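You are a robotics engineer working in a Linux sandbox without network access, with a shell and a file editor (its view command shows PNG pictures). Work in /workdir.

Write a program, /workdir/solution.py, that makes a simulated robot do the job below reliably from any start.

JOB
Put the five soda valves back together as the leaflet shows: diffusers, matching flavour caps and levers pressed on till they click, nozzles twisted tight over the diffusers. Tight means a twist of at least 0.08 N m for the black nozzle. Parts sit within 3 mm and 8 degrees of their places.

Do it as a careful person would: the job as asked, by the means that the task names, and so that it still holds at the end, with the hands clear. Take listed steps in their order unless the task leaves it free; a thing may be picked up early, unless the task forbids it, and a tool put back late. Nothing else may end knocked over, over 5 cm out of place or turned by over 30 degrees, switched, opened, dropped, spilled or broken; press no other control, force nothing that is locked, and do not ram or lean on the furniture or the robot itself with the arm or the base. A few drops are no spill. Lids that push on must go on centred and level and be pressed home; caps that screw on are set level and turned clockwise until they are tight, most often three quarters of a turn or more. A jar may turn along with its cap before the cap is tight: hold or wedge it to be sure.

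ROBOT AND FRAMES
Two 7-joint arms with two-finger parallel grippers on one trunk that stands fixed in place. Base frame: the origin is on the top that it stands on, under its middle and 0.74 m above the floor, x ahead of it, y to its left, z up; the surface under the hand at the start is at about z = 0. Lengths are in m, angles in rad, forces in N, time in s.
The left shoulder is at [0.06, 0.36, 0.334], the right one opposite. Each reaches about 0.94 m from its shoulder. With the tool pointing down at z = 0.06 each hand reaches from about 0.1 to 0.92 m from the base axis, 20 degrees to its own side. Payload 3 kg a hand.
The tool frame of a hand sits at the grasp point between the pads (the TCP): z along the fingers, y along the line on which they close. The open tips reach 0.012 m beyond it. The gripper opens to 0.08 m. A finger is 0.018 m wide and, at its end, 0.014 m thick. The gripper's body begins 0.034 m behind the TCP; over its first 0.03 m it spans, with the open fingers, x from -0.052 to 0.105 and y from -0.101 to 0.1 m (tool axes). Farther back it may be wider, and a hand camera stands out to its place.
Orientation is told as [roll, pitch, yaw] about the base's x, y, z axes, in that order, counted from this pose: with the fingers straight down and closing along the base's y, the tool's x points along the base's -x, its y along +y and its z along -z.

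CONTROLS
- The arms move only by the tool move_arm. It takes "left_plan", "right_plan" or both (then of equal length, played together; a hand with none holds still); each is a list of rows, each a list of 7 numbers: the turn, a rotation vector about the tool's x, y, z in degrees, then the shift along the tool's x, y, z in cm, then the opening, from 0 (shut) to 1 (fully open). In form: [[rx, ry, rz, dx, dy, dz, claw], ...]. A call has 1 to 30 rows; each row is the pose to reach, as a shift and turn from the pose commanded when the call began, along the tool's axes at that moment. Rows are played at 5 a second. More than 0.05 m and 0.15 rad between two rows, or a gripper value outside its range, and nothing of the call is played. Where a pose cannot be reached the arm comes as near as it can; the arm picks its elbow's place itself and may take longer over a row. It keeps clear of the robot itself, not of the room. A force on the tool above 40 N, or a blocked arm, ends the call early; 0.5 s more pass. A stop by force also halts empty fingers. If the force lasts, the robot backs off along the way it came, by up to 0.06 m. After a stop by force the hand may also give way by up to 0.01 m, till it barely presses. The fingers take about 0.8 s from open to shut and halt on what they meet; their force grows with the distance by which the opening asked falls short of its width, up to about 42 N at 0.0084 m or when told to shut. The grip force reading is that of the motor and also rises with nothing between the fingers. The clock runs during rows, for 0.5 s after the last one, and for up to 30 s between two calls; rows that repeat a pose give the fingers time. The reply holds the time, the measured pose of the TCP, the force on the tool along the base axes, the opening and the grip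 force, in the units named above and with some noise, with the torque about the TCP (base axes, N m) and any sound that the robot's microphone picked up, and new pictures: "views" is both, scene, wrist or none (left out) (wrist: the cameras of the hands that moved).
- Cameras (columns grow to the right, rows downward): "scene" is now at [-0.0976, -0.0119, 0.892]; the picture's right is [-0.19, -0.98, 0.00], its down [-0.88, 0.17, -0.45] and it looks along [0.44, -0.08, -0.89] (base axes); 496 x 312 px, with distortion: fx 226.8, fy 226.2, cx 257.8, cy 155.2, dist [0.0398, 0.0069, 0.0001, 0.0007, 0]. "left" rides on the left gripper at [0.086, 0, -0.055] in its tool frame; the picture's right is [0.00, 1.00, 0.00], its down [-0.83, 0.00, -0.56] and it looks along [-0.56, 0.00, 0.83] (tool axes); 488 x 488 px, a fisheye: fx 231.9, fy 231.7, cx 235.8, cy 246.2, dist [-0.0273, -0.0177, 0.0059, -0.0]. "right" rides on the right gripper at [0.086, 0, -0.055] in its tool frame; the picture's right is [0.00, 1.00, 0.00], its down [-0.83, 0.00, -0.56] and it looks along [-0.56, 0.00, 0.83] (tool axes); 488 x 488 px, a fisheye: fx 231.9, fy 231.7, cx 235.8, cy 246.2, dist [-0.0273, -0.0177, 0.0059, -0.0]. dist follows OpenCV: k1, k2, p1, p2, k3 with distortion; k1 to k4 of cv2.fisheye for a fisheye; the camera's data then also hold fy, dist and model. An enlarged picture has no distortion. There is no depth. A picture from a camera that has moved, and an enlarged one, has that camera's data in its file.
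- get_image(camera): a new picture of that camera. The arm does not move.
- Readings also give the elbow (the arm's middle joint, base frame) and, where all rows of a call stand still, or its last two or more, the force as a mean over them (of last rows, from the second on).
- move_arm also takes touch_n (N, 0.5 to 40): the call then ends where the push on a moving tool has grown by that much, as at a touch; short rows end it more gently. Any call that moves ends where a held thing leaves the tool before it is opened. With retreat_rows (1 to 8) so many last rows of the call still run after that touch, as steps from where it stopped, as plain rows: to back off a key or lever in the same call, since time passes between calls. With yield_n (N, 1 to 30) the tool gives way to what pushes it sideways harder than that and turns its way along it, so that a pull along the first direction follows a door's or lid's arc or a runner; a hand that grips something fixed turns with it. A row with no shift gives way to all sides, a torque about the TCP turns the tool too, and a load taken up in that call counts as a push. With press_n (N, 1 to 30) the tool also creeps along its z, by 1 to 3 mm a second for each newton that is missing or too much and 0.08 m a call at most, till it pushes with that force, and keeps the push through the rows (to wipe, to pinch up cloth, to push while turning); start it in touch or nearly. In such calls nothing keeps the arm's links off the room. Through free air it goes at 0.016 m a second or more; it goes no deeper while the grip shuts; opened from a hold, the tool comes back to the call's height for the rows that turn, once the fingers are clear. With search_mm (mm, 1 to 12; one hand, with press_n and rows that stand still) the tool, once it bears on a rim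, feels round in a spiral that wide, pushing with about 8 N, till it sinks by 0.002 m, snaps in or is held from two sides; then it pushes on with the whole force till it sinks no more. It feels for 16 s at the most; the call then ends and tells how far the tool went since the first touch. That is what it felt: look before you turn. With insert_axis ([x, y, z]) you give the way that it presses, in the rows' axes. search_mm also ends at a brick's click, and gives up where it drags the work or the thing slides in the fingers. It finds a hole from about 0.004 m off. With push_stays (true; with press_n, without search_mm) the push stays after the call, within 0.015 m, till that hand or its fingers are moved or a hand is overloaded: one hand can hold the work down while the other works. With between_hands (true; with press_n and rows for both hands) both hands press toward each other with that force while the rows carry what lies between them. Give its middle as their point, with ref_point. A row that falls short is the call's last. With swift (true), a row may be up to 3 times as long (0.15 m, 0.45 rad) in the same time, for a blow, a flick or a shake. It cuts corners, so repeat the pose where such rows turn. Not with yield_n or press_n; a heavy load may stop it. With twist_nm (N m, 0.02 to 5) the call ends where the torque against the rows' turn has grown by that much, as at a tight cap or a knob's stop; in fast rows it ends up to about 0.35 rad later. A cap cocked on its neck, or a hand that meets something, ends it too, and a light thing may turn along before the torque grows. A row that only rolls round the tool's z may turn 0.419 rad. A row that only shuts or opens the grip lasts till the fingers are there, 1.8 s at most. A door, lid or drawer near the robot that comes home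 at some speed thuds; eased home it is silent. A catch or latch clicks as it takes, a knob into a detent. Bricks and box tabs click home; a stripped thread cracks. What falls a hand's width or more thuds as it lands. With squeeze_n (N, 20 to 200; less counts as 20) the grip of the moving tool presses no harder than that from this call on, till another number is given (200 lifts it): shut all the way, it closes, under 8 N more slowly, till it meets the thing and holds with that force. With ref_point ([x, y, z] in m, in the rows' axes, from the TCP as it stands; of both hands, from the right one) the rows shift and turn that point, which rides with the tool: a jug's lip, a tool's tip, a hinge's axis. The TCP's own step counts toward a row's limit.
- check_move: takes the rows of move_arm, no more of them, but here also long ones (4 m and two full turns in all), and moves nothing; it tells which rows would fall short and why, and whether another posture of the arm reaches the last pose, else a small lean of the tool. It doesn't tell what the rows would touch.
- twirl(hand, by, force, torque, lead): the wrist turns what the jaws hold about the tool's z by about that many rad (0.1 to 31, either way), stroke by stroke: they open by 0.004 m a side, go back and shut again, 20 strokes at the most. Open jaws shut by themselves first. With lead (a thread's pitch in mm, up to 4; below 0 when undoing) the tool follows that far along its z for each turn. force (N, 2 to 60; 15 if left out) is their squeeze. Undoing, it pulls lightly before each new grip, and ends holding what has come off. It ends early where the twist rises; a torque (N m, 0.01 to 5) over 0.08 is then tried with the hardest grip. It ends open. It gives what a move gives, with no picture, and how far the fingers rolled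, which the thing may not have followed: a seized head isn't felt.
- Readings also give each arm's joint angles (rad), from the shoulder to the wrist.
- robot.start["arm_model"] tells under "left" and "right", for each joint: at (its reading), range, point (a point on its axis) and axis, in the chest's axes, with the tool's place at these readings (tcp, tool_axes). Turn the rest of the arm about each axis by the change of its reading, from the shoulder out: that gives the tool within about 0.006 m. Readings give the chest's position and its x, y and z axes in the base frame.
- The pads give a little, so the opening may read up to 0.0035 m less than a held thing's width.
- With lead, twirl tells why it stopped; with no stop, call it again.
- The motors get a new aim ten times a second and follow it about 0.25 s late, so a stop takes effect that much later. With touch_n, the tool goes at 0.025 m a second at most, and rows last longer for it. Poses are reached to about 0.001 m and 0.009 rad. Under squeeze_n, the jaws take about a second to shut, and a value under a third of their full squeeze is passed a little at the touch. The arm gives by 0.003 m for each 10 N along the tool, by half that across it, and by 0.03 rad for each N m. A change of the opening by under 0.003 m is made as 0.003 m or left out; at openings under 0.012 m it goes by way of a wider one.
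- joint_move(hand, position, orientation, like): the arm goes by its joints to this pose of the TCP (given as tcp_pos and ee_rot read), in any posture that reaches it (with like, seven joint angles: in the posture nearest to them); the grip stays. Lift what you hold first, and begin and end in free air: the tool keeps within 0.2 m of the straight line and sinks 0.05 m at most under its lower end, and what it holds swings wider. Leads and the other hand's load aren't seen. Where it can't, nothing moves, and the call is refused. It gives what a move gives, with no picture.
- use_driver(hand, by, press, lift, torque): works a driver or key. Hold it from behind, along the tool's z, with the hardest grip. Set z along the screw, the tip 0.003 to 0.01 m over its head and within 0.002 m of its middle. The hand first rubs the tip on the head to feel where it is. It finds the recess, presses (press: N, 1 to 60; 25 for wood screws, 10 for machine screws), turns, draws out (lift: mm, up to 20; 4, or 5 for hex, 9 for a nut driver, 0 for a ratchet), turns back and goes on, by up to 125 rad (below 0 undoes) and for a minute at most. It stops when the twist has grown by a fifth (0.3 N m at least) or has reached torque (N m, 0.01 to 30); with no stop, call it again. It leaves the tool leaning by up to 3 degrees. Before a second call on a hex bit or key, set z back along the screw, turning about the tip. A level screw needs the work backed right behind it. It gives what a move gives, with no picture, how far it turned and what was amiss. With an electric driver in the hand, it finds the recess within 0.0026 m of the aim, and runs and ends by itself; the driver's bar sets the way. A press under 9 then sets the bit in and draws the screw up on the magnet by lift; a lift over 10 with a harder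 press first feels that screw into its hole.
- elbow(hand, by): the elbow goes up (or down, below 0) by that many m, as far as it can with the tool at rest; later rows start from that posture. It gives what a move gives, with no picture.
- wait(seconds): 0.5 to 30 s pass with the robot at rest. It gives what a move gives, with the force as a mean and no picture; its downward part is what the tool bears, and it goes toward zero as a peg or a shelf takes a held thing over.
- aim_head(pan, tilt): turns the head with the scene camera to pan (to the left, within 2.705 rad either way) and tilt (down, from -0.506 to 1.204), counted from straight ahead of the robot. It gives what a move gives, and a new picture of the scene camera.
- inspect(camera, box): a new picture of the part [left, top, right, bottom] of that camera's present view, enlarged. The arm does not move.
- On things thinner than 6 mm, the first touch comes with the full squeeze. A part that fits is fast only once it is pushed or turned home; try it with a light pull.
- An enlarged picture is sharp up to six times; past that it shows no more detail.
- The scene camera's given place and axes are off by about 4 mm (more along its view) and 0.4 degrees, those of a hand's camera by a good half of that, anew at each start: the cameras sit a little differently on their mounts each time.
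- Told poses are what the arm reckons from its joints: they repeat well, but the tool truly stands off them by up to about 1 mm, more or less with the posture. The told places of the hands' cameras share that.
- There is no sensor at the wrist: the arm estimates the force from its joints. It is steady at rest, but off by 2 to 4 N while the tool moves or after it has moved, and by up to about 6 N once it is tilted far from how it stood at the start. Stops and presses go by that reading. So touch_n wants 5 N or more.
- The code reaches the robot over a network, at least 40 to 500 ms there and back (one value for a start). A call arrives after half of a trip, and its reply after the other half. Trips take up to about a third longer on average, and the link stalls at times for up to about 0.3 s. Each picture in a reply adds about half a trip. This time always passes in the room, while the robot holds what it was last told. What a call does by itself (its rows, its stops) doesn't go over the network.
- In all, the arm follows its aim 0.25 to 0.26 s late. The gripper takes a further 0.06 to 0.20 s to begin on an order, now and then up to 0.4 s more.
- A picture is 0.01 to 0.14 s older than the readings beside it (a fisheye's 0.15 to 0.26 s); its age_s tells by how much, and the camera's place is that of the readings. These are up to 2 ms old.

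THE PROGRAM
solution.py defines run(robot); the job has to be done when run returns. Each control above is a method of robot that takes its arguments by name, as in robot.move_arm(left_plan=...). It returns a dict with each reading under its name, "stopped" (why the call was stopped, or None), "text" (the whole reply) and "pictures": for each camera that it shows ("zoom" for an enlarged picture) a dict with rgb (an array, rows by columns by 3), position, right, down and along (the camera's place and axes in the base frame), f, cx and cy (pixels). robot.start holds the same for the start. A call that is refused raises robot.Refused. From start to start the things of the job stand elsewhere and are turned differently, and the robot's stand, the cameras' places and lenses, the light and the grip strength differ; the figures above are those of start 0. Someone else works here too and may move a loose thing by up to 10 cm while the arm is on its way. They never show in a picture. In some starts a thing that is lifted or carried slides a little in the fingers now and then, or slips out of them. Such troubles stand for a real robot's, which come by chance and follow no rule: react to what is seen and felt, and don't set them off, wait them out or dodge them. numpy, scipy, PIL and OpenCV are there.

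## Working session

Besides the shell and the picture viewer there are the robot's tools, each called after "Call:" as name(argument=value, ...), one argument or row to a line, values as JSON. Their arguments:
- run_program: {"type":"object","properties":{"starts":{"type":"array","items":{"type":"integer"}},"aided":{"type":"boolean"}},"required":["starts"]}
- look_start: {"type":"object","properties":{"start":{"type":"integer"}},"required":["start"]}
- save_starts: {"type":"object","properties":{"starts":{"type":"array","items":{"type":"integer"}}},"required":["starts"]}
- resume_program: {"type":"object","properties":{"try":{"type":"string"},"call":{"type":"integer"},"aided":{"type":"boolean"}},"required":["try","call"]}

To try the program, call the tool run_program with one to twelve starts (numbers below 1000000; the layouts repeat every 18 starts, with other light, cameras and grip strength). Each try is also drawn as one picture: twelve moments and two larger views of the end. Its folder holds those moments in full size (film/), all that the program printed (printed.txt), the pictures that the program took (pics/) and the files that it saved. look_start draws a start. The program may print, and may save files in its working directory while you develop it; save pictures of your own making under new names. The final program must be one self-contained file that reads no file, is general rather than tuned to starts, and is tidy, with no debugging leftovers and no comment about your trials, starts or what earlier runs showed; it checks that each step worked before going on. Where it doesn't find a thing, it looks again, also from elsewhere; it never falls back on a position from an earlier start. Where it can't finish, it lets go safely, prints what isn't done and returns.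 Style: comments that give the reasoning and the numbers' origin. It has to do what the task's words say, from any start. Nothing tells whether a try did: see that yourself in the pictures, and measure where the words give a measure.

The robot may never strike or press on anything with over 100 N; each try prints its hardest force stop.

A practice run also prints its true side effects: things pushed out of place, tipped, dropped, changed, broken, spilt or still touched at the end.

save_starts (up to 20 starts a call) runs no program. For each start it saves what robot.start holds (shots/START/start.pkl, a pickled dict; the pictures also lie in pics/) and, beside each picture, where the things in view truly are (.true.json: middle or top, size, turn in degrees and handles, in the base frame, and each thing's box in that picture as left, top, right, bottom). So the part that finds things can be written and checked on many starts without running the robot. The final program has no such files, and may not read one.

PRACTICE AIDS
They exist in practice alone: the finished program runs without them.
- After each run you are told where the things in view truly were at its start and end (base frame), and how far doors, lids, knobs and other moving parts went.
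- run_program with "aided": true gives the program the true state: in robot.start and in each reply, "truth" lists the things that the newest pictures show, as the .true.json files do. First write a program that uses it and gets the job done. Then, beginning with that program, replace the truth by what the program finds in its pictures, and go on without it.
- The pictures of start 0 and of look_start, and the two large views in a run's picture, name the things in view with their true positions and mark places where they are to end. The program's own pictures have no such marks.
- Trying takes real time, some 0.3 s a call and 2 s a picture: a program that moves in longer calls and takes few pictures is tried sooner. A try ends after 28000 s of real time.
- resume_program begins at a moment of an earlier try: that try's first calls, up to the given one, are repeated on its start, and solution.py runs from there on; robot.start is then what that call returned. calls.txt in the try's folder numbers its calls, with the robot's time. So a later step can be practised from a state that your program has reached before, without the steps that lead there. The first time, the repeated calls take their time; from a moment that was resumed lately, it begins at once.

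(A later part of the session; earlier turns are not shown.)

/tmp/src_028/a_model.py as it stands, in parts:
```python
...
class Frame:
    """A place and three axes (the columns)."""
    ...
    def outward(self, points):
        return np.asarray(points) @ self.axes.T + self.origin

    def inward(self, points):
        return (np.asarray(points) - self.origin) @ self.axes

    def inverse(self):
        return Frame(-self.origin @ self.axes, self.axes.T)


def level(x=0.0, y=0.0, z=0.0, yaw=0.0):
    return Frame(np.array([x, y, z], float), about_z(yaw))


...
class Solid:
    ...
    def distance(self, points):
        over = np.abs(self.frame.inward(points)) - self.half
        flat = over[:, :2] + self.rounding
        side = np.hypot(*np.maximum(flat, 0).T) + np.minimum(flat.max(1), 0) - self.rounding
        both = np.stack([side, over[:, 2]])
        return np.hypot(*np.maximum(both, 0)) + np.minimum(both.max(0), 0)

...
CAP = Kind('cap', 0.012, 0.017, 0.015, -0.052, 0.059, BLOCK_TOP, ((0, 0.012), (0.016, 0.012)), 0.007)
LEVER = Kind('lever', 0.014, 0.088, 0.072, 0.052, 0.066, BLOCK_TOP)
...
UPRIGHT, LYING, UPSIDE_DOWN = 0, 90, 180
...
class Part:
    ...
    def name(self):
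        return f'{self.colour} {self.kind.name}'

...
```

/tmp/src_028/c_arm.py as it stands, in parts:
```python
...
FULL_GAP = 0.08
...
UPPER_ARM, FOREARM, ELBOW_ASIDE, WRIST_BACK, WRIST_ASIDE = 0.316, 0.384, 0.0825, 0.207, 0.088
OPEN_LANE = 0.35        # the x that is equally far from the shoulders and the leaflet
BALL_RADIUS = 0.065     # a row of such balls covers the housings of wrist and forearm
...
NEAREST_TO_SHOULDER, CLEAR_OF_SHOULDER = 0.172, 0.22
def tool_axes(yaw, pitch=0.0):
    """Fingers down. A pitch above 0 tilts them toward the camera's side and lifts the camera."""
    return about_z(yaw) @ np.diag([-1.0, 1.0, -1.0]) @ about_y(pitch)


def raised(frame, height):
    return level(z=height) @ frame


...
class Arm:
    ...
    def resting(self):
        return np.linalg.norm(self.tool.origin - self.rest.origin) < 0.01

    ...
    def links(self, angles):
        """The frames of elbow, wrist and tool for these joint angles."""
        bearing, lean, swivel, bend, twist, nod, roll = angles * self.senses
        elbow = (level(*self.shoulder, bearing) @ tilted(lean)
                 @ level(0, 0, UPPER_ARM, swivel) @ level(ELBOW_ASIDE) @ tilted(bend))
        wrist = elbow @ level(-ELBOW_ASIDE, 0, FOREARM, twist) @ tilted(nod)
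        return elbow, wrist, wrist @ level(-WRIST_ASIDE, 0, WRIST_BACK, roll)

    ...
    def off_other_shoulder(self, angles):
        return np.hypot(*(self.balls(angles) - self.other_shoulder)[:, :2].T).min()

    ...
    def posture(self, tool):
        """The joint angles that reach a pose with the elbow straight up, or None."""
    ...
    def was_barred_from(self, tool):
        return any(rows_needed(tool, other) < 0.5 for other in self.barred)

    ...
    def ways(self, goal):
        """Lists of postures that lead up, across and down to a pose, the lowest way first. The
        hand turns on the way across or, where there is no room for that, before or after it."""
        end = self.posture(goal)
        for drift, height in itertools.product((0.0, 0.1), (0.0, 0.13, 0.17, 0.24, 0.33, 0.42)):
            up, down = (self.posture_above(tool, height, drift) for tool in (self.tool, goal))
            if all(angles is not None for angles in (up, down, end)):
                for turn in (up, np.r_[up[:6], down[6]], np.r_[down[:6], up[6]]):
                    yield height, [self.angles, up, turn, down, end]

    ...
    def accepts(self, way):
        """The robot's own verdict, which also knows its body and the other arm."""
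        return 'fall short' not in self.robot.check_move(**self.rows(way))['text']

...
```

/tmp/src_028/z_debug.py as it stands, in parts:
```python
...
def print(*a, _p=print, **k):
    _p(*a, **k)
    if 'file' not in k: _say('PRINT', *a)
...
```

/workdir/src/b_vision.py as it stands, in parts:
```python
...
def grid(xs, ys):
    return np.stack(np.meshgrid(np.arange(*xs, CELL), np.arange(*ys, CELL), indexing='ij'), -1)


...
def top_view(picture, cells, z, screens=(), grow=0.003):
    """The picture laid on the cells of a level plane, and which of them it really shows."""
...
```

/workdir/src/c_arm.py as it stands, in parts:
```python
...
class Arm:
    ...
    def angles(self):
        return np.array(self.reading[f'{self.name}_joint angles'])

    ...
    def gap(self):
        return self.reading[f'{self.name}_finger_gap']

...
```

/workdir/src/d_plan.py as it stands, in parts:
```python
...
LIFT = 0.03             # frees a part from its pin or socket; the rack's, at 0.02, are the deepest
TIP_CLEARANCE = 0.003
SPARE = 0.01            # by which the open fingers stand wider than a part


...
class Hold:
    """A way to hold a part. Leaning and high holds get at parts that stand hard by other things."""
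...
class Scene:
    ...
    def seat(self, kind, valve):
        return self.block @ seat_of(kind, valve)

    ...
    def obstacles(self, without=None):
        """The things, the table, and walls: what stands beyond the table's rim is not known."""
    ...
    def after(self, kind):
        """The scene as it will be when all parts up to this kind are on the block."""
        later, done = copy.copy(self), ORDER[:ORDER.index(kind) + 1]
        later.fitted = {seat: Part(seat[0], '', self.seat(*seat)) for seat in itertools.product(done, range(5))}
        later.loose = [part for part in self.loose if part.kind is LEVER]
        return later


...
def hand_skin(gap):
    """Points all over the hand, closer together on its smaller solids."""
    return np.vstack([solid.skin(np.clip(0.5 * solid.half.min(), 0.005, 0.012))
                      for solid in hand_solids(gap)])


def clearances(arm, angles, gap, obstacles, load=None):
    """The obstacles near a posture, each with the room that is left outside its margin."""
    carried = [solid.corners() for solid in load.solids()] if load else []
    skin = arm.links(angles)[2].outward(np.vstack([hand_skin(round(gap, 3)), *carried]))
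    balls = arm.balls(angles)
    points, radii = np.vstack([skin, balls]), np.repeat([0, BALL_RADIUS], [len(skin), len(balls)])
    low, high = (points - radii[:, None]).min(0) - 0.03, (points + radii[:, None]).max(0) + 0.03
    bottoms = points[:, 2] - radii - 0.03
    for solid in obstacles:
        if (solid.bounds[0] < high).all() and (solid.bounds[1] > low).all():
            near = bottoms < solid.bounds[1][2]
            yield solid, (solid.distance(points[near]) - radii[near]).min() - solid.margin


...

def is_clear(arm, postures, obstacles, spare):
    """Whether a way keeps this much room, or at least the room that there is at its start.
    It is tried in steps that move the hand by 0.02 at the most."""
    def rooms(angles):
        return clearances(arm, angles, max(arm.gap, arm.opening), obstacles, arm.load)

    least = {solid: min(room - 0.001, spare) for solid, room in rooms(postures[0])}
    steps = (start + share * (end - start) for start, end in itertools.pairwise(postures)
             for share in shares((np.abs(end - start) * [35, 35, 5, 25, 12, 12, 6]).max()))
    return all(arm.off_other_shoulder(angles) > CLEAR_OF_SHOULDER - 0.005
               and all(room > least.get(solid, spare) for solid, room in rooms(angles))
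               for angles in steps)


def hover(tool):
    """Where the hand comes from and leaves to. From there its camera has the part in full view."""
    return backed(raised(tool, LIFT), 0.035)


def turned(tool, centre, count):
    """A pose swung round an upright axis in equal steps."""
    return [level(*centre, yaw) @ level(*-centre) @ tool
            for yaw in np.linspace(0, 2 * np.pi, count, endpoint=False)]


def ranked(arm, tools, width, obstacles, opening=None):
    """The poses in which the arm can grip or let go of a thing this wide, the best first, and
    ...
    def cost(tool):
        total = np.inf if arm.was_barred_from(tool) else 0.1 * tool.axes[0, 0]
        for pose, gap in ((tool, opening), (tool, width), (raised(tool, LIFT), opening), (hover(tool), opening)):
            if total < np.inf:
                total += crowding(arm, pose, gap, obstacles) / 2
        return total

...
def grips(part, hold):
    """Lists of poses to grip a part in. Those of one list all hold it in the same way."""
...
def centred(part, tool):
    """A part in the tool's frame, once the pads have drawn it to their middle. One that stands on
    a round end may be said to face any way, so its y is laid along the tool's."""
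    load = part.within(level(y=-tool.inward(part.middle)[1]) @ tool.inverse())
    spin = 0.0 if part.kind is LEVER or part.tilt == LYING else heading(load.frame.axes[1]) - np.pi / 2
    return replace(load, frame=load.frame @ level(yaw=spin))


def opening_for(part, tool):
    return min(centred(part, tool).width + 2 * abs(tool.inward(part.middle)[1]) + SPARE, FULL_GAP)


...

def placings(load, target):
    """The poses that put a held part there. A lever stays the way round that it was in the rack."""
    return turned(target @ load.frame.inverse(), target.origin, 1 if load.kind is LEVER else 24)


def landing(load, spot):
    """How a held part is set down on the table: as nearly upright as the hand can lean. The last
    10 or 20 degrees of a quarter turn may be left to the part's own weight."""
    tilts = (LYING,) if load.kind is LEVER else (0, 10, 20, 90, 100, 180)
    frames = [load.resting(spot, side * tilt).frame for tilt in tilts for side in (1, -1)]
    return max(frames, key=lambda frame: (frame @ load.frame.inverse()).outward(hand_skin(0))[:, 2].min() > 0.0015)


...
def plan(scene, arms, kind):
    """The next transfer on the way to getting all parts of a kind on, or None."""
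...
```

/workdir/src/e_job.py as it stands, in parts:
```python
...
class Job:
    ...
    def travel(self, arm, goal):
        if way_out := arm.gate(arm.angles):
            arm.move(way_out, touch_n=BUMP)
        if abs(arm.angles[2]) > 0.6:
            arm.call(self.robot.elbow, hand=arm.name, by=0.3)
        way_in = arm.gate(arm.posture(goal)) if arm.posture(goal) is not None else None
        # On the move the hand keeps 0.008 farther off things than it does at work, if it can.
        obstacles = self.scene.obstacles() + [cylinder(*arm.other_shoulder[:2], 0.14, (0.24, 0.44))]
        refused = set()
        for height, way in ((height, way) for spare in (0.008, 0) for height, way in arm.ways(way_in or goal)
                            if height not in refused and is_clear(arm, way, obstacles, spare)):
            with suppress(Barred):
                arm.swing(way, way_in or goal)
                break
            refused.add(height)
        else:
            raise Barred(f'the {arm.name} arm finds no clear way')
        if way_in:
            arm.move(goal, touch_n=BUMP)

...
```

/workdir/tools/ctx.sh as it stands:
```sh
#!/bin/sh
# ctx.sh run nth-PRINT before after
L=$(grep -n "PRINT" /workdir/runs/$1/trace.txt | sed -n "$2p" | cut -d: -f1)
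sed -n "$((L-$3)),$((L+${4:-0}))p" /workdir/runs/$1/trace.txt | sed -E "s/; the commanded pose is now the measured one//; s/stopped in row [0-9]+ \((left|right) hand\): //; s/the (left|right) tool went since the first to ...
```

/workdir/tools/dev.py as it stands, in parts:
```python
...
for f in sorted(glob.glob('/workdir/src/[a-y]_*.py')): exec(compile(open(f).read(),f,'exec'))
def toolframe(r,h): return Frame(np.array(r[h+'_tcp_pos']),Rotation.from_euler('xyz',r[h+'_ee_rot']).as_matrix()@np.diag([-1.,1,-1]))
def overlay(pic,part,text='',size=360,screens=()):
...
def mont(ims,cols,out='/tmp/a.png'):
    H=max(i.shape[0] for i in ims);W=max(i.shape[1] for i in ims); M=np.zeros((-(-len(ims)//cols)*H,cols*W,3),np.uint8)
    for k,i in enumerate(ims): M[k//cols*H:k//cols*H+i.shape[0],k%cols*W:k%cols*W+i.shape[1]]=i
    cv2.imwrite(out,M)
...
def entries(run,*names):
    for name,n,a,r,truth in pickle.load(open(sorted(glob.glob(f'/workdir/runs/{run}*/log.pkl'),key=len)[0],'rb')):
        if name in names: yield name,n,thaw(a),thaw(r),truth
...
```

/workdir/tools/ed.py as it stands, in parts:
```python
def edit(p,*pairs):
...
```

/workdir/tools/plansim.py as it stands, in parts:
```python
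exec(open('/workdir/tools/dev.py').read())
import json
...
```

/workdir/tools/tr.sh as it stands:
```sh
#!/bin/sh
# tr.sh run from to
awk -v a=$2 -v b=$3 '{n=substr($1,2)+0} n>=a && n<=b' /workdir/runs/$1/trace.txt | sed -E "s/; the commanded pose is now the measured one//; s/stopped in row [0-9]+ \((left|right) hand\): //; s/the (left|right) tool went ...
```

```bash
cd /workdir; sed -n 30,80p tools/plansim.py; cat > /tmp/w39.py <<'E'
exec(open('/workdir/tools/dev.py').read())
class R: pass
rb=R(); rb.start=pickle.load(open('/workdir/shots/0/start.pkl','rb'))
arms=[Arm(rb,'left'),Arm(rb,'right')]; arm=arms[1]
def put(arm,angles):
    t=arm.links(angles)[2]; arm.reading=dict(arm.reading); arm.reading[arm.name+'_joint angles']=angles; arm.reading[arm.name+'_tcp_pos']=t.origin; arm.reading[arm.name+'_ee_rot']=Rotation.from_matrix(t.axes@tool_axes(0)).as_euler('xyz'); arm.reading[arm.name+'_finger_gap']=arm.opening
e=[e for e in entries('028_start39','plan') if e[1]==538][0]; scene=e[2][0]
t=plan(scene,arms,CAP); goal=hover(t.grips[0]); print(goal.origin,Rotation.from_matrix(goal.axes@tool_axes(0)).as_euler('xyz'))
arm.opening=0.034; put(arm,arm.posture(arm.rest)); obs=scene.obstacles()
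for spare in (0.008,0):
  for h,way in arm.ways(goal):
    if is_clear(arm,way,obs,spare): break
  else: continue
  break
print(spare,h,np.array(way))
for a,b in itertools.pairwise(way):
  if np.abs(a-b).max()>.04:
    for s in np.r_[0,1/3,2/3,np.linspace(.85,1,11)]:
        q=a+s*(b-a); T=arm.links(q)[2]; c=min(clearances(arm,q,0.034,obs),key=lambda x:x[1],default=None)
        print('%.3f'%s,T.origin,Rotation.from_matrix(T.axes@tool_axes(0)).as_euler('xyz'),c and (c[0].frame.origin,round(c[1],4)))
T=Frame(np.array([0.4019,-0.398,0.107]),Rotation.from_euler('xyz',[0.065,0.707,-2.63]).as_matrix()@tool_axes(0))
sk=T.outward(hand_skin(0.034))
for s in obs:
    d=s.distance(sk)
    if d.min()<0.03: print(s.frame.origin,d.min(),hand_skin(0.034)[d.argmin()])
E
python /tmp/w39.py
```

```text
        sc.loose=[Part(K[n.split()[-1]],n.split()[0],level(*c[:2])) for n,c in pickle.load(open('/workdir/tools/lay.pkl','rb'))[i] if 'lever' not in n]
        import re
        for f in sorted(glob.glob('/workdir/runs/0*/trace.txt'))[::-1]:
            if int(f.split('start')[1].split('/')[0])%18==i:
                L=[l for l in open(f) if '] locate' in l]
                if len(L)>2: v=[float(x) for x in re.findall(r'-?\d+\.\d*',L[2])]; sc.leaflet=level(v[0],v[1],0,v[3]); break
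    sc.loose+=[Part(LEVER,'black',rack@level(*xy,RACK_TOP,np.pi/2)) for xy in RACK_SOCKETS]
    r=R(); r.start=pickle.load(open(f'/workdir/shots/{i%18}/start.pkl','rb'))
    return sc,[Arm(r,h) for h in('left','right')]
def sim(i):
    sc,arms=scene_of(i); t0=time.time(); o=[]; n=len(sc.loose)
    for kind in (DIFFUSER,NOZZLE,CAP,LEVER):
        while sc.open_valves(kind) and any(p.kind is kind for p in sc.loose):
            t=plan(sc,arms,kind)
            if not t: o.append('FAIL '+kind.name+str([(sc.block.inward(p.middle)[:2].round(3).tolist(),p.middle[:2].round(2).tolist()) for p in sc.loose if p.kind is kind])); break
            pitch=round(np.degrees(np.arcsin(t.grips[0].axes[2,0]))); rise=round(1000*(t.grips[0].origin[2]-t.part.frame.origin[2]-t.part.kind.grip))
            if t.part.kind is LEVER and opening_for(t.part,t.grips[0])>.03 or abs(pitch)>16 or t.valve is None or rise>3: o.append(f'{t.part.kind.name[:3]} {t.arm.name[0]}p{pitch}+{rise}{"R" if t.valve is None else ""}{"A" if opening_for(t.part,t.grips[0])>.05 else ""}{"!%.0f"%t.cost if t.cost>12 else ""}')
            sc.loose.remove(t.part); q=replace(t.part,frame=t.target)
            if t.valve is None: sc.loose.append(q)
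            else: sc.fitted[kind,t.valve]=q
    return i,n,round(time.time()-t0),o
if __name__=='__main__':
    from multiprocessing import Pool
    for r in Pool(2).imap(sim,eval(sys.argv[1])): print(r,flush=True)
[ 0.3666 -0.4083  0.0775] [ 0.      0.5585 -2.7925]
0 0.0 [[ 0.     -0.5451  0.      1.7994  0.      2.2712  0.    ]
 [ 0.     -0.4336  0.      1.7126  0.      2.2465  0.    ]
 [ 0.     -0.4336  0.      1.7126  0.      2.2465  0.    ]
 [-0.1465 -0.0165  0.      2.9227  2.3633  0.3671  0.314 ]
 [-0.1331  0.0163  0.      2.8759  2.3561  0.3548  0.3357]]
0.000 [ 0.3098 -0.3598  0.6202] [0.    0.384 0.   ] None
0.333 [ 0.3231 -0.3598  0.6207] [0.    0.384 0.   ] None
0.667 [ 0.3365 -0.3598  0.6207] [0.    0.384 0.   ] None
0.850 [ 0.3439 -0.3598  0.6205] [0.    0.384 0.   ] None
0.865 [ 0.3445 -0.3598  0.6204] [0.    0.384 0.   ] None
0.880 [ 0.3451 -0.3598  0.6204] [0.    0.384 0.   ] None
0.895 [ 0.3457 -0.3598  0.6204] [0.    0.384 0.   ] None
0.910 [ 0.3464 -0.3598  0.6204] [0.    0.384 0.   ] None
0.925 [ 0.347  -0.3598  0.6203] [0.    0.384 0.   ] None
0.940 [ 0.3476 -0.3598  0.6203] [0.    0.384 0.   ] None
0.955 [ 0.3482 -0.3598  0.6203] [0.    0.384 0.   ] None
0.970 [ 0.3488 -0.3598  0.6203] [0.    0.384 0.   ] None
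0.985 [ 0.3494 -0.3598  0.6202] [0.    0.384 0.   ] None
1.000 [ 0.35   -0.3598  0.6202] [0.    0.384 0.   ] None
0.000 [ 0.35   -0.3598  0.6202] [0.    0.384 0.   ] None
0.333 [ 0.4846 -0.2308  0.4817] [ 0.7727  0.3593 -0.0905] None
0.667 [ 0.5619 -0.2829  0.3108] [ 0.9689  0.8207 -0.9948] (array([ 0.06, -0.36,  0.27]), np.float64(0.1821))
0.850 [ 0.4916 -0.3636  0.1703] [ 0.3582  0.8912 -2.0737] (array([ 0.06, -0.36,  0.27]), np.float64(0.0825))
0.865 [ 0.4806 -0.3696  0.1592] [ 0.3043  0.8716 -2.1634] (array([ 0.06, -0.36,  0.27]), np.float64(0.0785))
0.880 [ 0.4688 -0.3753  0.1484] [ 0.254   0.8482 -2.2494] (array([ 0.06, -0.36,  0.27]), np.float64(0.0746))
0.895 [ 0.4563 -0.3807  0.138 ] [ 0.2077  0.8212 -2.3313] (array([ 0.426 , -0.3652,  0.0765]), np.float64(0.0231))
0.910 [ 0.4431 -0.3858  0.1279] [ 0.1656  0.7911 -2.409 ] (array([ 0.426 , -0.3652,  0.0765]), np.float64(0.0115))
0.925 [ 0.4291 -0.3905  0.1182] [ 0.1279  0.758  -2.4824] (array([ 0.426 , -0.3652,  0.0765]), np.float64(0.0038))
0.940 [ 0.4144 -0.3949  0.1089] [ 0.0945  0.7223 -2.5516] (array([ 0.4244, -0.4252,  0.0765]), np.float64(-0.0024))
0.955 [ 0.3992 -0.3989  0.1002] [ 0.0652  0.6843 -2.617 ] (array([ 0.4244, -0.4252,  0.0765]), np.float64(-0.0035))
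0.970 [ 0.3833 -0.4024  0.092 ] [ 0.0398  0.6441 -2.6787] (array([ 0.4244, -0.4252,  0.0765]), np.float64(0.007))
0.985 [ 0.3668 -0.4055  0.0844] [ 0.0182  0.6021 -2.7371] (array([ 0.4244, -0.4252,  0.0765]), np.float64(0.0245))
1.000 [ 0.3499 -0.4082  0.0774] [ 0.      0.5585 -2.7925] (array([ 0.4244, -0.4252,  0.0765]), np.float64(0.0427))
0.000 [ 0.3499 -0.4082  0.0774] [-0.      0.5585 -2.7925] (array([ 0.4244, -0.4252,  0.0765]), np.float64(0.0427))
0.333 [ 0.3555 -0.4083  0.0775] [-0.      0.5585 -2.7925] (array([ 0.4244, -0.4252,  0.0765]), np.float64(0.0371))
0.667 [ 0.3611 -0.4084  0.0775] [-0.      0.5585 -2.7925] (array([ 0.4244, -0.4252,  0.0765]), np.float64(0.0315))
0.850 [ 0.3641 -0.4084  0.0775] [-0.      0.5585 -2.7925] (array([ 0.4244, -0.4252,  0.0765]), np.float64(0.0284))
0.865 [ 0.3644 -0.4084  0.0775] [-0.      0.5585 -2.7925] (array([ 0.4244, -0.4252,  0.0765]), np.float64(0.0282))
0.880 [ 0.3646 -0.4084  0.0775] [-0.      0.5585 -2.7925] (array([ 0.4244, -0.4252,  0.0765]), np.float64(0.0279))
0.895 [ 0.3649 -0.4084  0.0775] [-0.      0.5585 -2.7925] (array([ 0.4244, -0.4252,  0.0765]), np.float64(0.0277))
0.910 [ 0.3651 -0.4084  0.0775] [-0.      0.5585 -2.7925] (array([ 0.4244, -0.4252,  0.0765]), np.float64(0.0274))
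0.925 [ 0.3654 -0.4084  0.0775] [-0.      0.5585 -2.7925] (array([ 0.4244, -0.4252,  0.0765]), np.float64(0.0272))
0.940 [ 0.3656 -0.4084  0.0775] [-0.      0.5585 -2.7925] (array([ 0.4244, -0.4252,  0.0765]), np.float64(0.0269))
0.955 [ 0.3659 -0.4084  0.0775] [-0.      0.5585 -2.7925] (array([ 0.4244, -0.4252,  0.0765]), np.float64(0.0266))
0.970 [ 0.3661 -0.4084  0.0775] [-0.      0.5585 -2.7925] (array([ 0.4244, -0.4252,  0.0765]), np.float64(0.0264))
0.985 [ 0.3664 -0.4084  0.0775] [-0.      0.5585 -2.7925] (array([ 0.4244, -0.4252,  0.0765]), np.float64(0.0261))
1.000 [ 0.3666 -0.4084  0.0775] [ 0.      0.5585 -2.7925] (array([ 0.4244, -0.4252,  0.0765]), np.float64(0.0259))
[ 0.426  -0.3652  0.0765] 0.017417593679786358 [ 0.0095 -0.017   0.0115]
[ 0.4244 -0.4252  0.0765] 0.0029120193347604794 [-0.0047  0.031   0.0115]
```

```bash
cd /workdir; W=200 tools/ctx.sh 028_start34 1 8 0; L=$(grep -n PRINT runs/028_start34/trace.txt | head -1 | cut -d: -f1); tail -n +$L runs/028_start34/trace.txt | grep -E "PRINT|\] plan|fit_fallen|find_parts|fit_held" | sed -E 's/black lever/L/g; s/cup lever//; s/  +/ /g' | cut -c1-170 | head -60
```

```text
[624 1067s] . joint r  [0.485 -0.3355 0.1432] [0.002 0.0 1.548] [1.3 1.6 1.6] 0.0175 j3 -0.251  
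[627 1068s] fit_resting black lever [ 0.4851 -0.3358  0.0765] sup 0.79 moved [ 0.3 -1. 0. ] axis [0. 0. 1.] vs truth [60.1 29.2  0. ] tilt 0 cup lever 0.2s
[629 1070s] . move_ r  [0.485 -0.336 0.108] [0.0 0.0 1.545] [0.3 0.8 0.9] 0.0175 j3 -0.236  
[630 1072s] . move_ r {'touch_n': 12} [0.4852 -0.3359 0.0778] [0.0 0.0 1.547] [0.7 0.0 2.7] 0.0175 j3 -0.199  
[631 1073s] . move_ r  [0.4852 -0.3359 0.0778] [0.0 0.0 1.547] [0.7 0.1 2.8] 0.0075 j3 -0.199  
[632 1075s] . move_ r  [0.485 -0.3357 0.1425] [0.0 0.0 1.545] [0.9 0.2 1.2] 0.0075 j3 -0.244  
[633 1076s] . joint r  [0.4849 -0.3356 0.1423] [0.0 0.0 1.547] [0.9 0.2 1.1] 0.0075 j3 -0.244  
[634 1078s] . joint r  [0.4459 -0.2109 0.1744] [-0.002 -0.002 1.555] [-0.3 0.7 1.1] 0.0 j3 -0.068 ['heard: thud' 'stopped (right hand): the held thing left the tool'] 
[634 1078s] PRINT Looking again: the black lever slipped out of the fingers
[634 1078s] PRINT Looking again: the L slipped out of the fingers
[645 1089s] find_parts ['blue cap [ 0.438 -0.272]'] 2.6s
[645 1089s] find_parts [] 0.9s
[665 1119s] find_parts ['blue cap [ 0.438 -0.276]', 'blue cap [ 0.398 -0.308]'] 2.9s
[665 1119s] find_parts [] 0.6s
[665 1119s] plan L [ 0.424 -0.3632] right valve 0 to [ 0.417 -0.1666 0.05 ] grips 1 pitch 0 cost 0.90 0.2s
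[683 1143s] fit_held L [ 0.4166 -0.1663 0.1852] sup 0.78 moved [0.1 0. 0. ] axis [ 0. -0. 1.] vs truth [-0.4 -1.3 -0.3] tilt 0 0.4s
[695 1162s] plan L [ 0.4832 -0.3948] right valve 4 to [0.4172 0.1054 0.05 ] grips 1 pitch 0 cost 0.89 0.3s
[711 1179s] fit_held L [0.4179 0.1047 0.1858] sup 0.94 moved [-0.1 0. -0. ] axis [-0. -0. 1.] vs truth [ 1. 134.8 65.3] tilt 0 0.4s
[721 1197s] plan L [ 0.4224 -0.4232] right valve 1 to [ 0.417 -0.0986 0.05 ] grips 1 pitch 0 cost 0.84 0.1s
[739 1215s] fit_held L [ 0.4175 -0.0987 0.1856] sup 0.82 moved [ 0.2 -0. -0. ] axis [ 0. -0. 1.] vs truth [ 0.4 -0.6 0.1] tilt 0 0.4s
[749 1232s] plan None 0.0s
[749 1232s] PRINT Looking again: no lever is in view and in reach
[759 1242s] find_parts [] 2.0s
[759 1242s] find_parts [] 0.4s
[781 1273s] find_parts ['blue cap [ 0.44 -0.278]', 'blue cap [ 0.45 -0.112]', 'blue cap [ 0.4 -0.304]', 'black nozzle [ 0.352 -0.284]'] 2.9s
[781 1273s] plan L [ 0.352 -0.284] left valve None to [0.3295 0.322 0.0038] grips 1 pitch 0 cost 29.56 3.1s
[788 1290s] fit_fallen L [ 0.3555 -0.2813 0.0038] sup 0.67 moved [3.5 2.7 0. ] axis [-0.93 -0.38 0. ] vs truth [-1.9 -0.3 -0.2] tilt 90 4.6s
[788 1290s] plan L [ 0.3555 -0.2813] left valve None to [0.4295 0.282 0.0038] grips 1 pitch 0 cost 26.50 6.6s
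[793 1311s] fit_fallen L [ 0.3561 -0.2805 0.0038] sup 0.65 moved [0.5 0.8 0. ] axis [-0.93 -0.38 0. ] vs truth [-1.4 0.6 -0.2] tilt 90 6.9s
[798 1326s] PRINT Looking again: the fingers missed the L
[807 1336s] find_parts [] 2.5s
[807 1336s] find_parts [] 0.5s
[830 1368s] find_parts ['blue cap [ 0.442 -0.278]', 'black nozzle [ 0.366 -0.28 ]', 'black nozzle [ 0.608 -0.242]'] 4.2s
[830 1368s] plan None 1.8s
[830 1368s] PRINT Looking again: no lever is in view and in reach
[834 1368s] find_parts ['blue cap [ 0.438 -0.276]'] 2.3s
[834 1368s] find_parts [] 0.4s
[855 1408s] find_parts ['blue cap [ 0.438 -0.278]', 'blue cap [ 0.396 -0.3 ]'] 2.8s
[855 1408s] find_parts [] 0.5s
[855 1408s] plan None 0.0s
[855 1408s] PRINT Looking again: no lever is in view and in reach
[859 1408s] find_parts [] 2.0s
[859 1408s] find_parts [] 0.4s
[881 1447s] find_parts ['blue cap [ 0.438 -0.28 ]', 'blue cap [ 0.394 -0.308]', 'black nozzle [ 0.354 -0.284]'] 3.3s
[881 1447s] plan L [ 0.354 -0.284] left valve None to [0.3295 0.322 0.0038] grips 1 pitch 0 cost 29.29 2.7s
[887 1462s] fit_fallen L [ 0.3598 -0.2809 0.0038] sup 0.84 moved [5.8 3.1 0. ] axis [-0.93 -0.37 0. ] vs truth [ 0.4 0.9 -0.2] tilt 90 4.6s
[887 1462s] plan L [ 0.3598 -0.2809] left valve None to [0.3295 0.322 0.0038] grips 1 pitch 0 cost 23.04 8.7s
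[892 1484s] fit_fallen L [ 0.3572 -0.2829 0.0038] sup 0.61 moved [-2.5 -2. 0. ] axis [-0.93 -0.37 0. ] vs truth [-2.2 -1. -0.2] tilt 90 4.4s
[904 1504s] fit_held L [0.4002 0.3212 0.0686] sup 0.75 moved [-0. -0.6 0. ] axis [ 1. -0. 0.] vs truth [ 2.7 0.3 -0.5] tilt 90 0.4s
[908 1513s] plan L [0.4 0.322] left valve 3 to [0.4172 0.0374 0.05 ] grips 1 pitch -16 cost 8.01 3.7s
[913 1524s] fit_fallen L [0.3943 0.3225 0.0038] sup 0.59 moved [-5.7 0.5 0. ] axis [1. 0.01 0. ] vs truth [-2.2 -0.8 -0.2] tilt 90 5.7s
[918 1537s] PRINT Looking again: the left arm does not get there
[924 1548s] fit_held L [0.4037 0.3221 0.0671] sup 1.02 moved [ 0. -0.2 0. ] axis [ 1. 0.01 -0. ] vs truth [-1.8 -0.1 -0.8] tilt 90 0.6s
[937 1567s] find_parts ['black nozzle [0.398 0.32 ]'] 3.1s
[937 1567s] plan L [0.398 0.32 ] right valve None to [ 0.5695 -0.538 0.0038] grips 1 pitch 0 cost 19.71 19.0s
[943 1598s] fit_fallen L [0.3985 0.3218 0.0038] sup 0.60 moved [0.5 1.8 0. ] axis [1. 0.01 0. ] vs truth [ 2. -1.4 -0.2] tilt 90 5.0s
[948 1611s] PRINT Looking again: the right arm does not get there
[954 1620s] fit_held L [0.3987 0.3223 0.069 ] sup 0.71 moved [-0. 0.2 -0. ] axis [1. 0.01 0. ] vs truth [ 2.2 -0.9 -0. ] tilt 90 0.7s
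[966 1637s] find_parts ['black nozzle [0.398 0.314]'] 2.0s
[966 1637s] plan L [0.398 0.314] right valve None to [0.3295 0.322 0.0038] grips 1 pitch 0 cost 19.71 18.2s
[972 1666s] fit_fallen L [0.397 0.3218 0.0038] sup 0.55 moved [-1. 7.8 0. ] axis [1. 0.01 0. ] vs truth [ 1.5 -0.4 -0.2] tilt 90 5.0s
[972 1666s] plan L [0.397 0.3218] right valve None to [0.3295 0.322 0.0038] grips 1 pitch 0 cost 19.71 15.3s
[977 1691s] fit_fallen L [0.3969 0.3217 0.0038] sup 0.54 moved [-0. -0.1 0. ] axis [ 1. -0. 0.] vs truth [ 1.4 -0.3 -0.2] tilt 90 4.4s
[986 1704s] fit_held L [0.4007 0.3219 0.0685] sup 0.90 moved [0. 0.1 0. ] axis [ 1. -0. 0.] vs truth [ 1.2 -0. -0.5] tilt 90 0.4s
[990 1714s] plan L [0.4 0.322] right valve None to [0.3295 0.322 0.0038] grips 1 pitch 0 cost 19.71 15.7s
[995 1733s] fit_fallen L [0.3995 0.3227 0.0038] sup 0.57 moved [-0.5 0.7 0. ] axis [1. 0. 0.] vs truth [ 1. 0.6 -0.2] tilt 90 5.0s
[1004 1748s] fit_held L [0.4 0.322 0.0683] sup 0.86 moved [-0. -0.1 0. ] axis [ 1. -0. 0.] vs truth [ 1.5 0. -0.7] tilt 90 0.7s
[1008 1758s] plan L [0.4 0.322] right valve None to [0.3295 0.322 0.0038] grips 1 pitch 0 cost 19.71 16.5s
[1013 1777s] fit_fallen L [0.3994 0.321 0.0038] sup 0.49 moved [-0.6 -1. 0. ] axis [ 1. -0. 0.] vs truth [ 0.9 -0.9 -0.2] tilt 90 5.3s
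```

```bash
cd /workdir; cat > /tmp/lv.py <<'E'
exec(open('/workdir/tools/dev.py').read())
E=list(entries('028_start34','find_parts','fit_fallen','fit_held','fit_resting'))
ims=[]
e=[e for e in E if e[1]==781 and e[0]=='find_parts'][0]
cells=grid((0.27,0.47),(-0.38,-0.18))
for p in e[2][0]:
    rgb,seen=top_view(p,cells,0.005,e[2][2])
    if seen[40:50,45:55].mean()>.5: ims.append(cv2.resize((rgb*(0.5+0.5*seen[...,None])).astype(np.uint8)[::-1,::-1,::-1],(300,300)))
ims=ims[:4]
for e in E:
    if e[0]=='fit_fallen' and e[1] in (788,887,913,972) or e[0]=='fit_held' and e[1] in (683,924) or e[0]=='fit_resting' and e[1]==627: ims.append(overlay(e[2][0],e[3][0],str(e[1]),300))
ims.append(cv2.resize(cv2.imread(sorted(glob.glob('/workdir/runs/028_start34/film/*'))[-3]),(300,300)))
mont(ims,4)
E
python /tmp/lv.py; W=330 tools/tr.sh 028_start34 917 919; W=330 tools/tr.sh 028_start34 795 798
```

```text
[917 1535s] . move_ l  [0.4028 0.3232 0.0171] [0.0 -0.281 -3.131] [-0.3 0.2 0.2] 0.0268 j3 0.014  
[918 1537s] . move_ l  [0.412 0.3229 0.0806] [0.0 -0.281 -3.131] [-1.4 -0.5 -0.6] 0.0268 j3 0.017  
[918 1537s] PRINT Looking again: the left arm does not get there
[919 1544s] . move_ l {'touch_n': 12} [0.4121 0.3229 0.0931] [0.0 -0.281 -3.131] [-0.5 -2.8 -1.3] 0.0268 j3 0.017  
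[795 1321s] . move_ l  [0.3542 -0.2814 0.0453] [-0.003 -0.003 1.955] [0.6 -0.9 -0.7] 0.08 j3 0.065  
[796 1323s] . move_ l {'touch_n': 12} [0.355 -0.2815 0.0168] [-0.006 0.003 1.966] [-1.8 -1.0 4.8] 0.08 j3 0.065  
[797 1324s] . move_ l  [0.3548 -0.2825 0.0181] [0.002 0.005 1.965] [-2.6 -1.0 7.3] 0.0338 j3 0.07  
[798 1326s] . move_ l  [0.3546 -0.2823 0.018] [0.002 0.005 1.965] [-2.1 0.0 1.0] 0.08 j3 0.07  
[798 1326s] PRINT Looking again: the fingers missed the black lever
```

View /tmp/a.png

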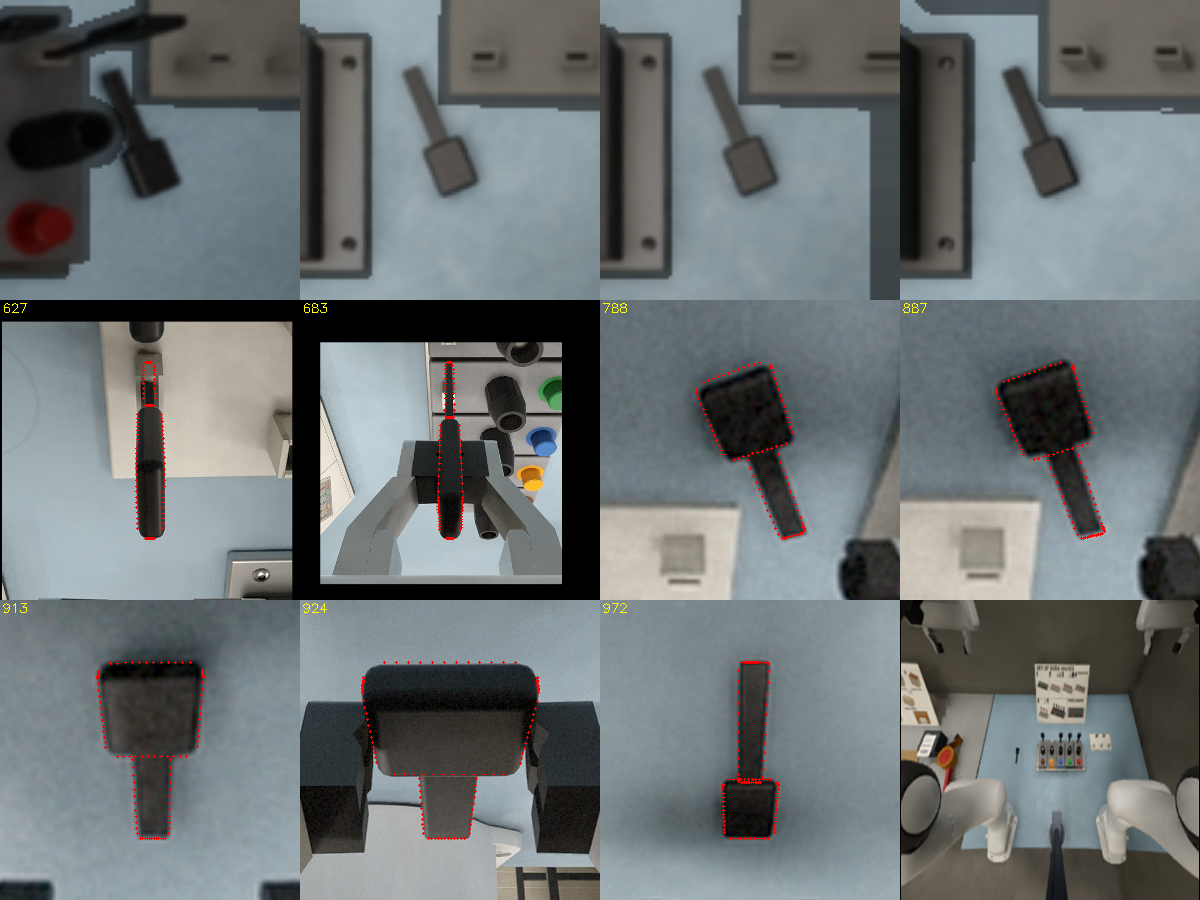

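```bash
cd /workdir/tools && cat >> dev.py <<'E'
class _R: pass
def make_arms():
    rb=_R(); rb.start=pickle.load(open('/workdir/shots/0/start.pkl','rb')); return [Arm(rb,'left'),Arm(rb,'right')]
def rpy(t): return Rotation.from_matrix(t.axes@tool_axes(0)).as_euler('xyz')
def put(arm,angles):
    t=arm.links(angles)[2]; arm.reading=dict(arm.reading); arm.reading[arm.name+'_joint angles']=angles; arm.reading[arm.name+'_tcp_pos']=t.origin; arm.reading[arm.name+'_ee_rot']=rpy(t); arm.reading[arm.name+'_finger_gap']=arm.opening
E
python3 - <<'E'
from ed import edit
edit('d_plan.py',
('def is_clear(','def hover('),
'''def is_clear(arm, postures, obstacles, spare):
    """Whether a way keeps this much room, or at least the room that there is at its ends."""
    def rooms(angles):
        return dict(clearances(arm, angles, max(arm.gap, arm.opening), obstacles, arm.load))

    first, last = rooms(postures[0]), rooms(postures[-1])
    for start, end in itertools.pairwise(postures):
        share, sweep = 0.0, np.abs(end - start) @ JOINT_LEVERS + 1e-9
        while share < 1:
            angles = start + share * (end - start)
            here = rooms(angles)
            if arm.off_other_shoulder(angles) < CLEAR_OF_SHOULDER - 0.005 or any(
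                    room < min(spare, first.get(solid, 1), last.get(solid, 1)) - 0.001
                    for solid, room in here.items()):
                return False
            # No step is long enough to leap over anything.
            share += max(min([NEARBY, *here.values()]), 0.006) / sweep
    return True


''',
"SPARE = 0.01            # by which the open fingers stand wider than a part\n",
"SPARE = 0.01            # by which the open fingers stand wider than a part\n"
"NEARBY = 0.03           # obstacles farther off than this are not measured\n",
"    low, high = (points - radii[:, None]).min(0) - 0.03, (points + radii[:, None]).max(0) + 0.03\n    bottoms = points[:, 2] - radii - 0.03\n",
"    reach = radii[:, None] + NEARBY\n    low, high, bottoms = (points - reach).min(0), (points + reach).max(0), (points - reach)[:, 2]\n",
('def placings(','def landing('),
'''def placings(load, target):
    """The poses that put a held part there. A lever that is held by its faces comes from the
    rack, and stays the way round that it was there."""
    count = 24 if load.kind is not LEVER else 2 if load.width > LEVER.radius else 1
    return turned(target @ load.frame.inverse(), target.origin, count)


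''',
'''    return min(centred(part, tool).width + 2 * abs(tool.inward(part.middle)[1]) + SPARE, FULL_GAP)''',
'''    return centred(part, tool).width + 2 * abs(tool.inward(part.middle)[1]) + SPARE''',
"total = np.inf if arm.was_barred_from(tool) else","total = np.inf if opening > FULL_GAP or arm.was_barred_from(tool) else")
edit('c_arm.py',
"(0.0, 0.13, 0.17, 0.24, 0.33, 0.42)","(0.13, 0.17, 0.24, 0.33, 0.42, 0.0)",
"OPEN_LANE =","JOINT_LEVERS = (0.8, 0.8, 0.55, 0.55, 0.25, 0.25, 0.11)     # how far the hand may be from each axis\nOPEN_LANE =")
edit('e_job.py',
"        # On the move the hand keeps 0.008 farther off things than it does at work, if it can.\n","",
"for spare in (0.008, 0)","for spare in (0.02, 0.006)",
'''            with suppress(Barred):
                self.travel(arm, hover(tool))
                if arm.accepts([raised(tool, LIFT), tool]):
                    return tool
            arm.barred.append(tool)
''','''            arm.barred.append(tool)     # unless all goes well
            with suppress(Barred):
                self.travel(arm, hover(tool))
                if arm.accepts([raised(tool, LIFT), tool]):
                    return arm.barred.pop()
''')
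E
cat > /tmp/lv2.py <<'E'
exec(open('/workdir/tools/dev.py').read())
arms=make_arms()
print(arms[0].ranges)
for run in ('028_start34','028_start4','028_start31','024_start35'):
  scene=[e for e in entries(run,'plan')][-1][2][0].after(LEVER); scene.loose=[]
  print(run,scene.block.origin,scene.block.inward(scene.leaflet.origin))
  part=Part(LEVER,'black',level()).resting(level(),LYING)
  for pitch,k in ((24,0),(32,0),(40,0),(48,0),(56,0),(24,2),(32,2),(40,2),(48,2),(56,2),(64,2),(-16,0),(-24,0),(-32,0)):
    tool=grips(part,Hold(0,pitch))[k][0]; load=centred(part,tool); o=[]
    for arm in arms:
      for w in range(2):
        s=''
        for v in range(5):
            obs=scene.obstacles(scene.fitted[LEVER,v]); T=placings(load,scene.seat(LEVER,v))[w]
            s+='x' if arm.posture(T) is None else 'Y' if ranked(arm,[T],load.width,obs)[0] else 'c'
        o.append(arm.name[0]+'%+.0f '%np.degrees(np.arctan2(T.axes[0,2],-T.axes[2,2]))+s)
    if 'Y' in str(o) or run=='028_start34': print('  ',pitch,k,'tcp z %.4f'%tool.origin[2],o)
E
python /tmp/lv2.py
```

```text
(array([-2.5623, -1.6279, -2.7623,  0.9047, -2.6623, -0.376 , -3.5277]), array([2.5623, 1.6279, 2.7623, 3.0219, 2.6623, 3.0241, 1.9569]))
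028_start34 [ 0.3651 -0.0306  0.    ] [ 0.2089 -0.0052  0.    ]
   24 0 tcp z 0.0174 ['l+66 xxxcc', 'l-66 xcccc', 'r+66 cccxx', 'r-66 ccccc']
   32 0 tcp z 0.0178 ['l+58 xxxxc', 'l-58 ccccc', 'r+58 ccxxx', 'r-58 ccccc']
   40 0 tcp z 0.0179 ['l+50 xxxxx', 'l-50 ccccc', 'r+50 cxxxx', 'r-50 ccccc']
   48 0 tcp z 0.0178 ['l+42 xxxxx', 'l-42 YYYYY', 'r+42 xxxxx', 'r-42 YYYYY']
   56 0 tcp z 0.0212 ['l+34 xxxxx', 'l-34 YYYYY', 'r+34 xxxxx', 'r-34 YYYYY']
   24 2 tcp z 0.0174 ['l+114 ccccc', 'l-114 xxxxc', 'r+114 ccccc', 'r-114 ccxxx']
   32 2 tcp z 0.0178 ['l+122 xcccc', 'l-122 xxxxc', 'r+122 ccccc', 'r-122 ccxxx']
   40 2 tcp z 0.0179 ['l+130 xcccc', 'l-130 xxxxc', 'r+130 ccccc', 'r-130 ccxxx']
   48 2 tcp z 0.0178 ['l+138 xcccc', 'l-138 xxxxx', 'r+138 ccccc', 'r-138 xxxxx']
   56 2 tcp z 0.0212 ['l+146 xxccc', 'l-146 xxxxx', 'r+146 ccccx', 'r-146 xxxxx']
   64 2 tcp z 0.0305 ['l+154 xxccc', 'l-154 xxxxx', 'r+154 xcccx', 'r-154 xxxxx']
   -16 0 tcp z 0.0167 ['l+106 ccccc', 'l-106 xxxcc', 'r+106 ccccc', 'r-106 cccxx']
   -24 0 tcp z 0.0174 ['l+114 ccccc', 'l-114 xxxxc', 'r+114 ccccc', 'r-114 ccxxx']
   -32 0 tcp z 0.0178 ['l+122 xcccc', 'l-122 xxxxc', 'r+122 ccccc', 'r-122 ccxxx']
028_start4 [ 0.3653 -0.1288  0.    ] [ 0.1746 -0.0457  0.    ]
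   56 0 tcp z 0.0212 ['l+34 YYxxx', 'l-34 xYYYY', 'r+34 xxxxx', 'r-34 YYYYY']
028_start31 [0.3652 0.0699 0.    ] [ 0.1708 -0.024   0.    ]
   48 0 tcp z 0.0178 ['l+42 xxxxx', 'l-42 cccYY', 'r+42 xxxxx', 'r-42 cccYY']
   56 0 tcp z 0.0212 ['l+34 xxxxx', 'l-34 YYYYY', 'r+34 xxxxY', 'r-34 YYYYY']
024_start35 [0.3145 0.0201 0.    ] [0.2015 0.0116 0.    ]
   48 0 tcp z 0.0178 ['l+42 xxxxx', 'l-42 YYYYY', 'r+42 xxxxx', 'r-42 YYYYY']
   56 0 tcp z 0.0212 ['l+34 xxxxx', 'l-34 YYYYY', 'r+34 xxxxx', 'r-34 YYYYY']
```

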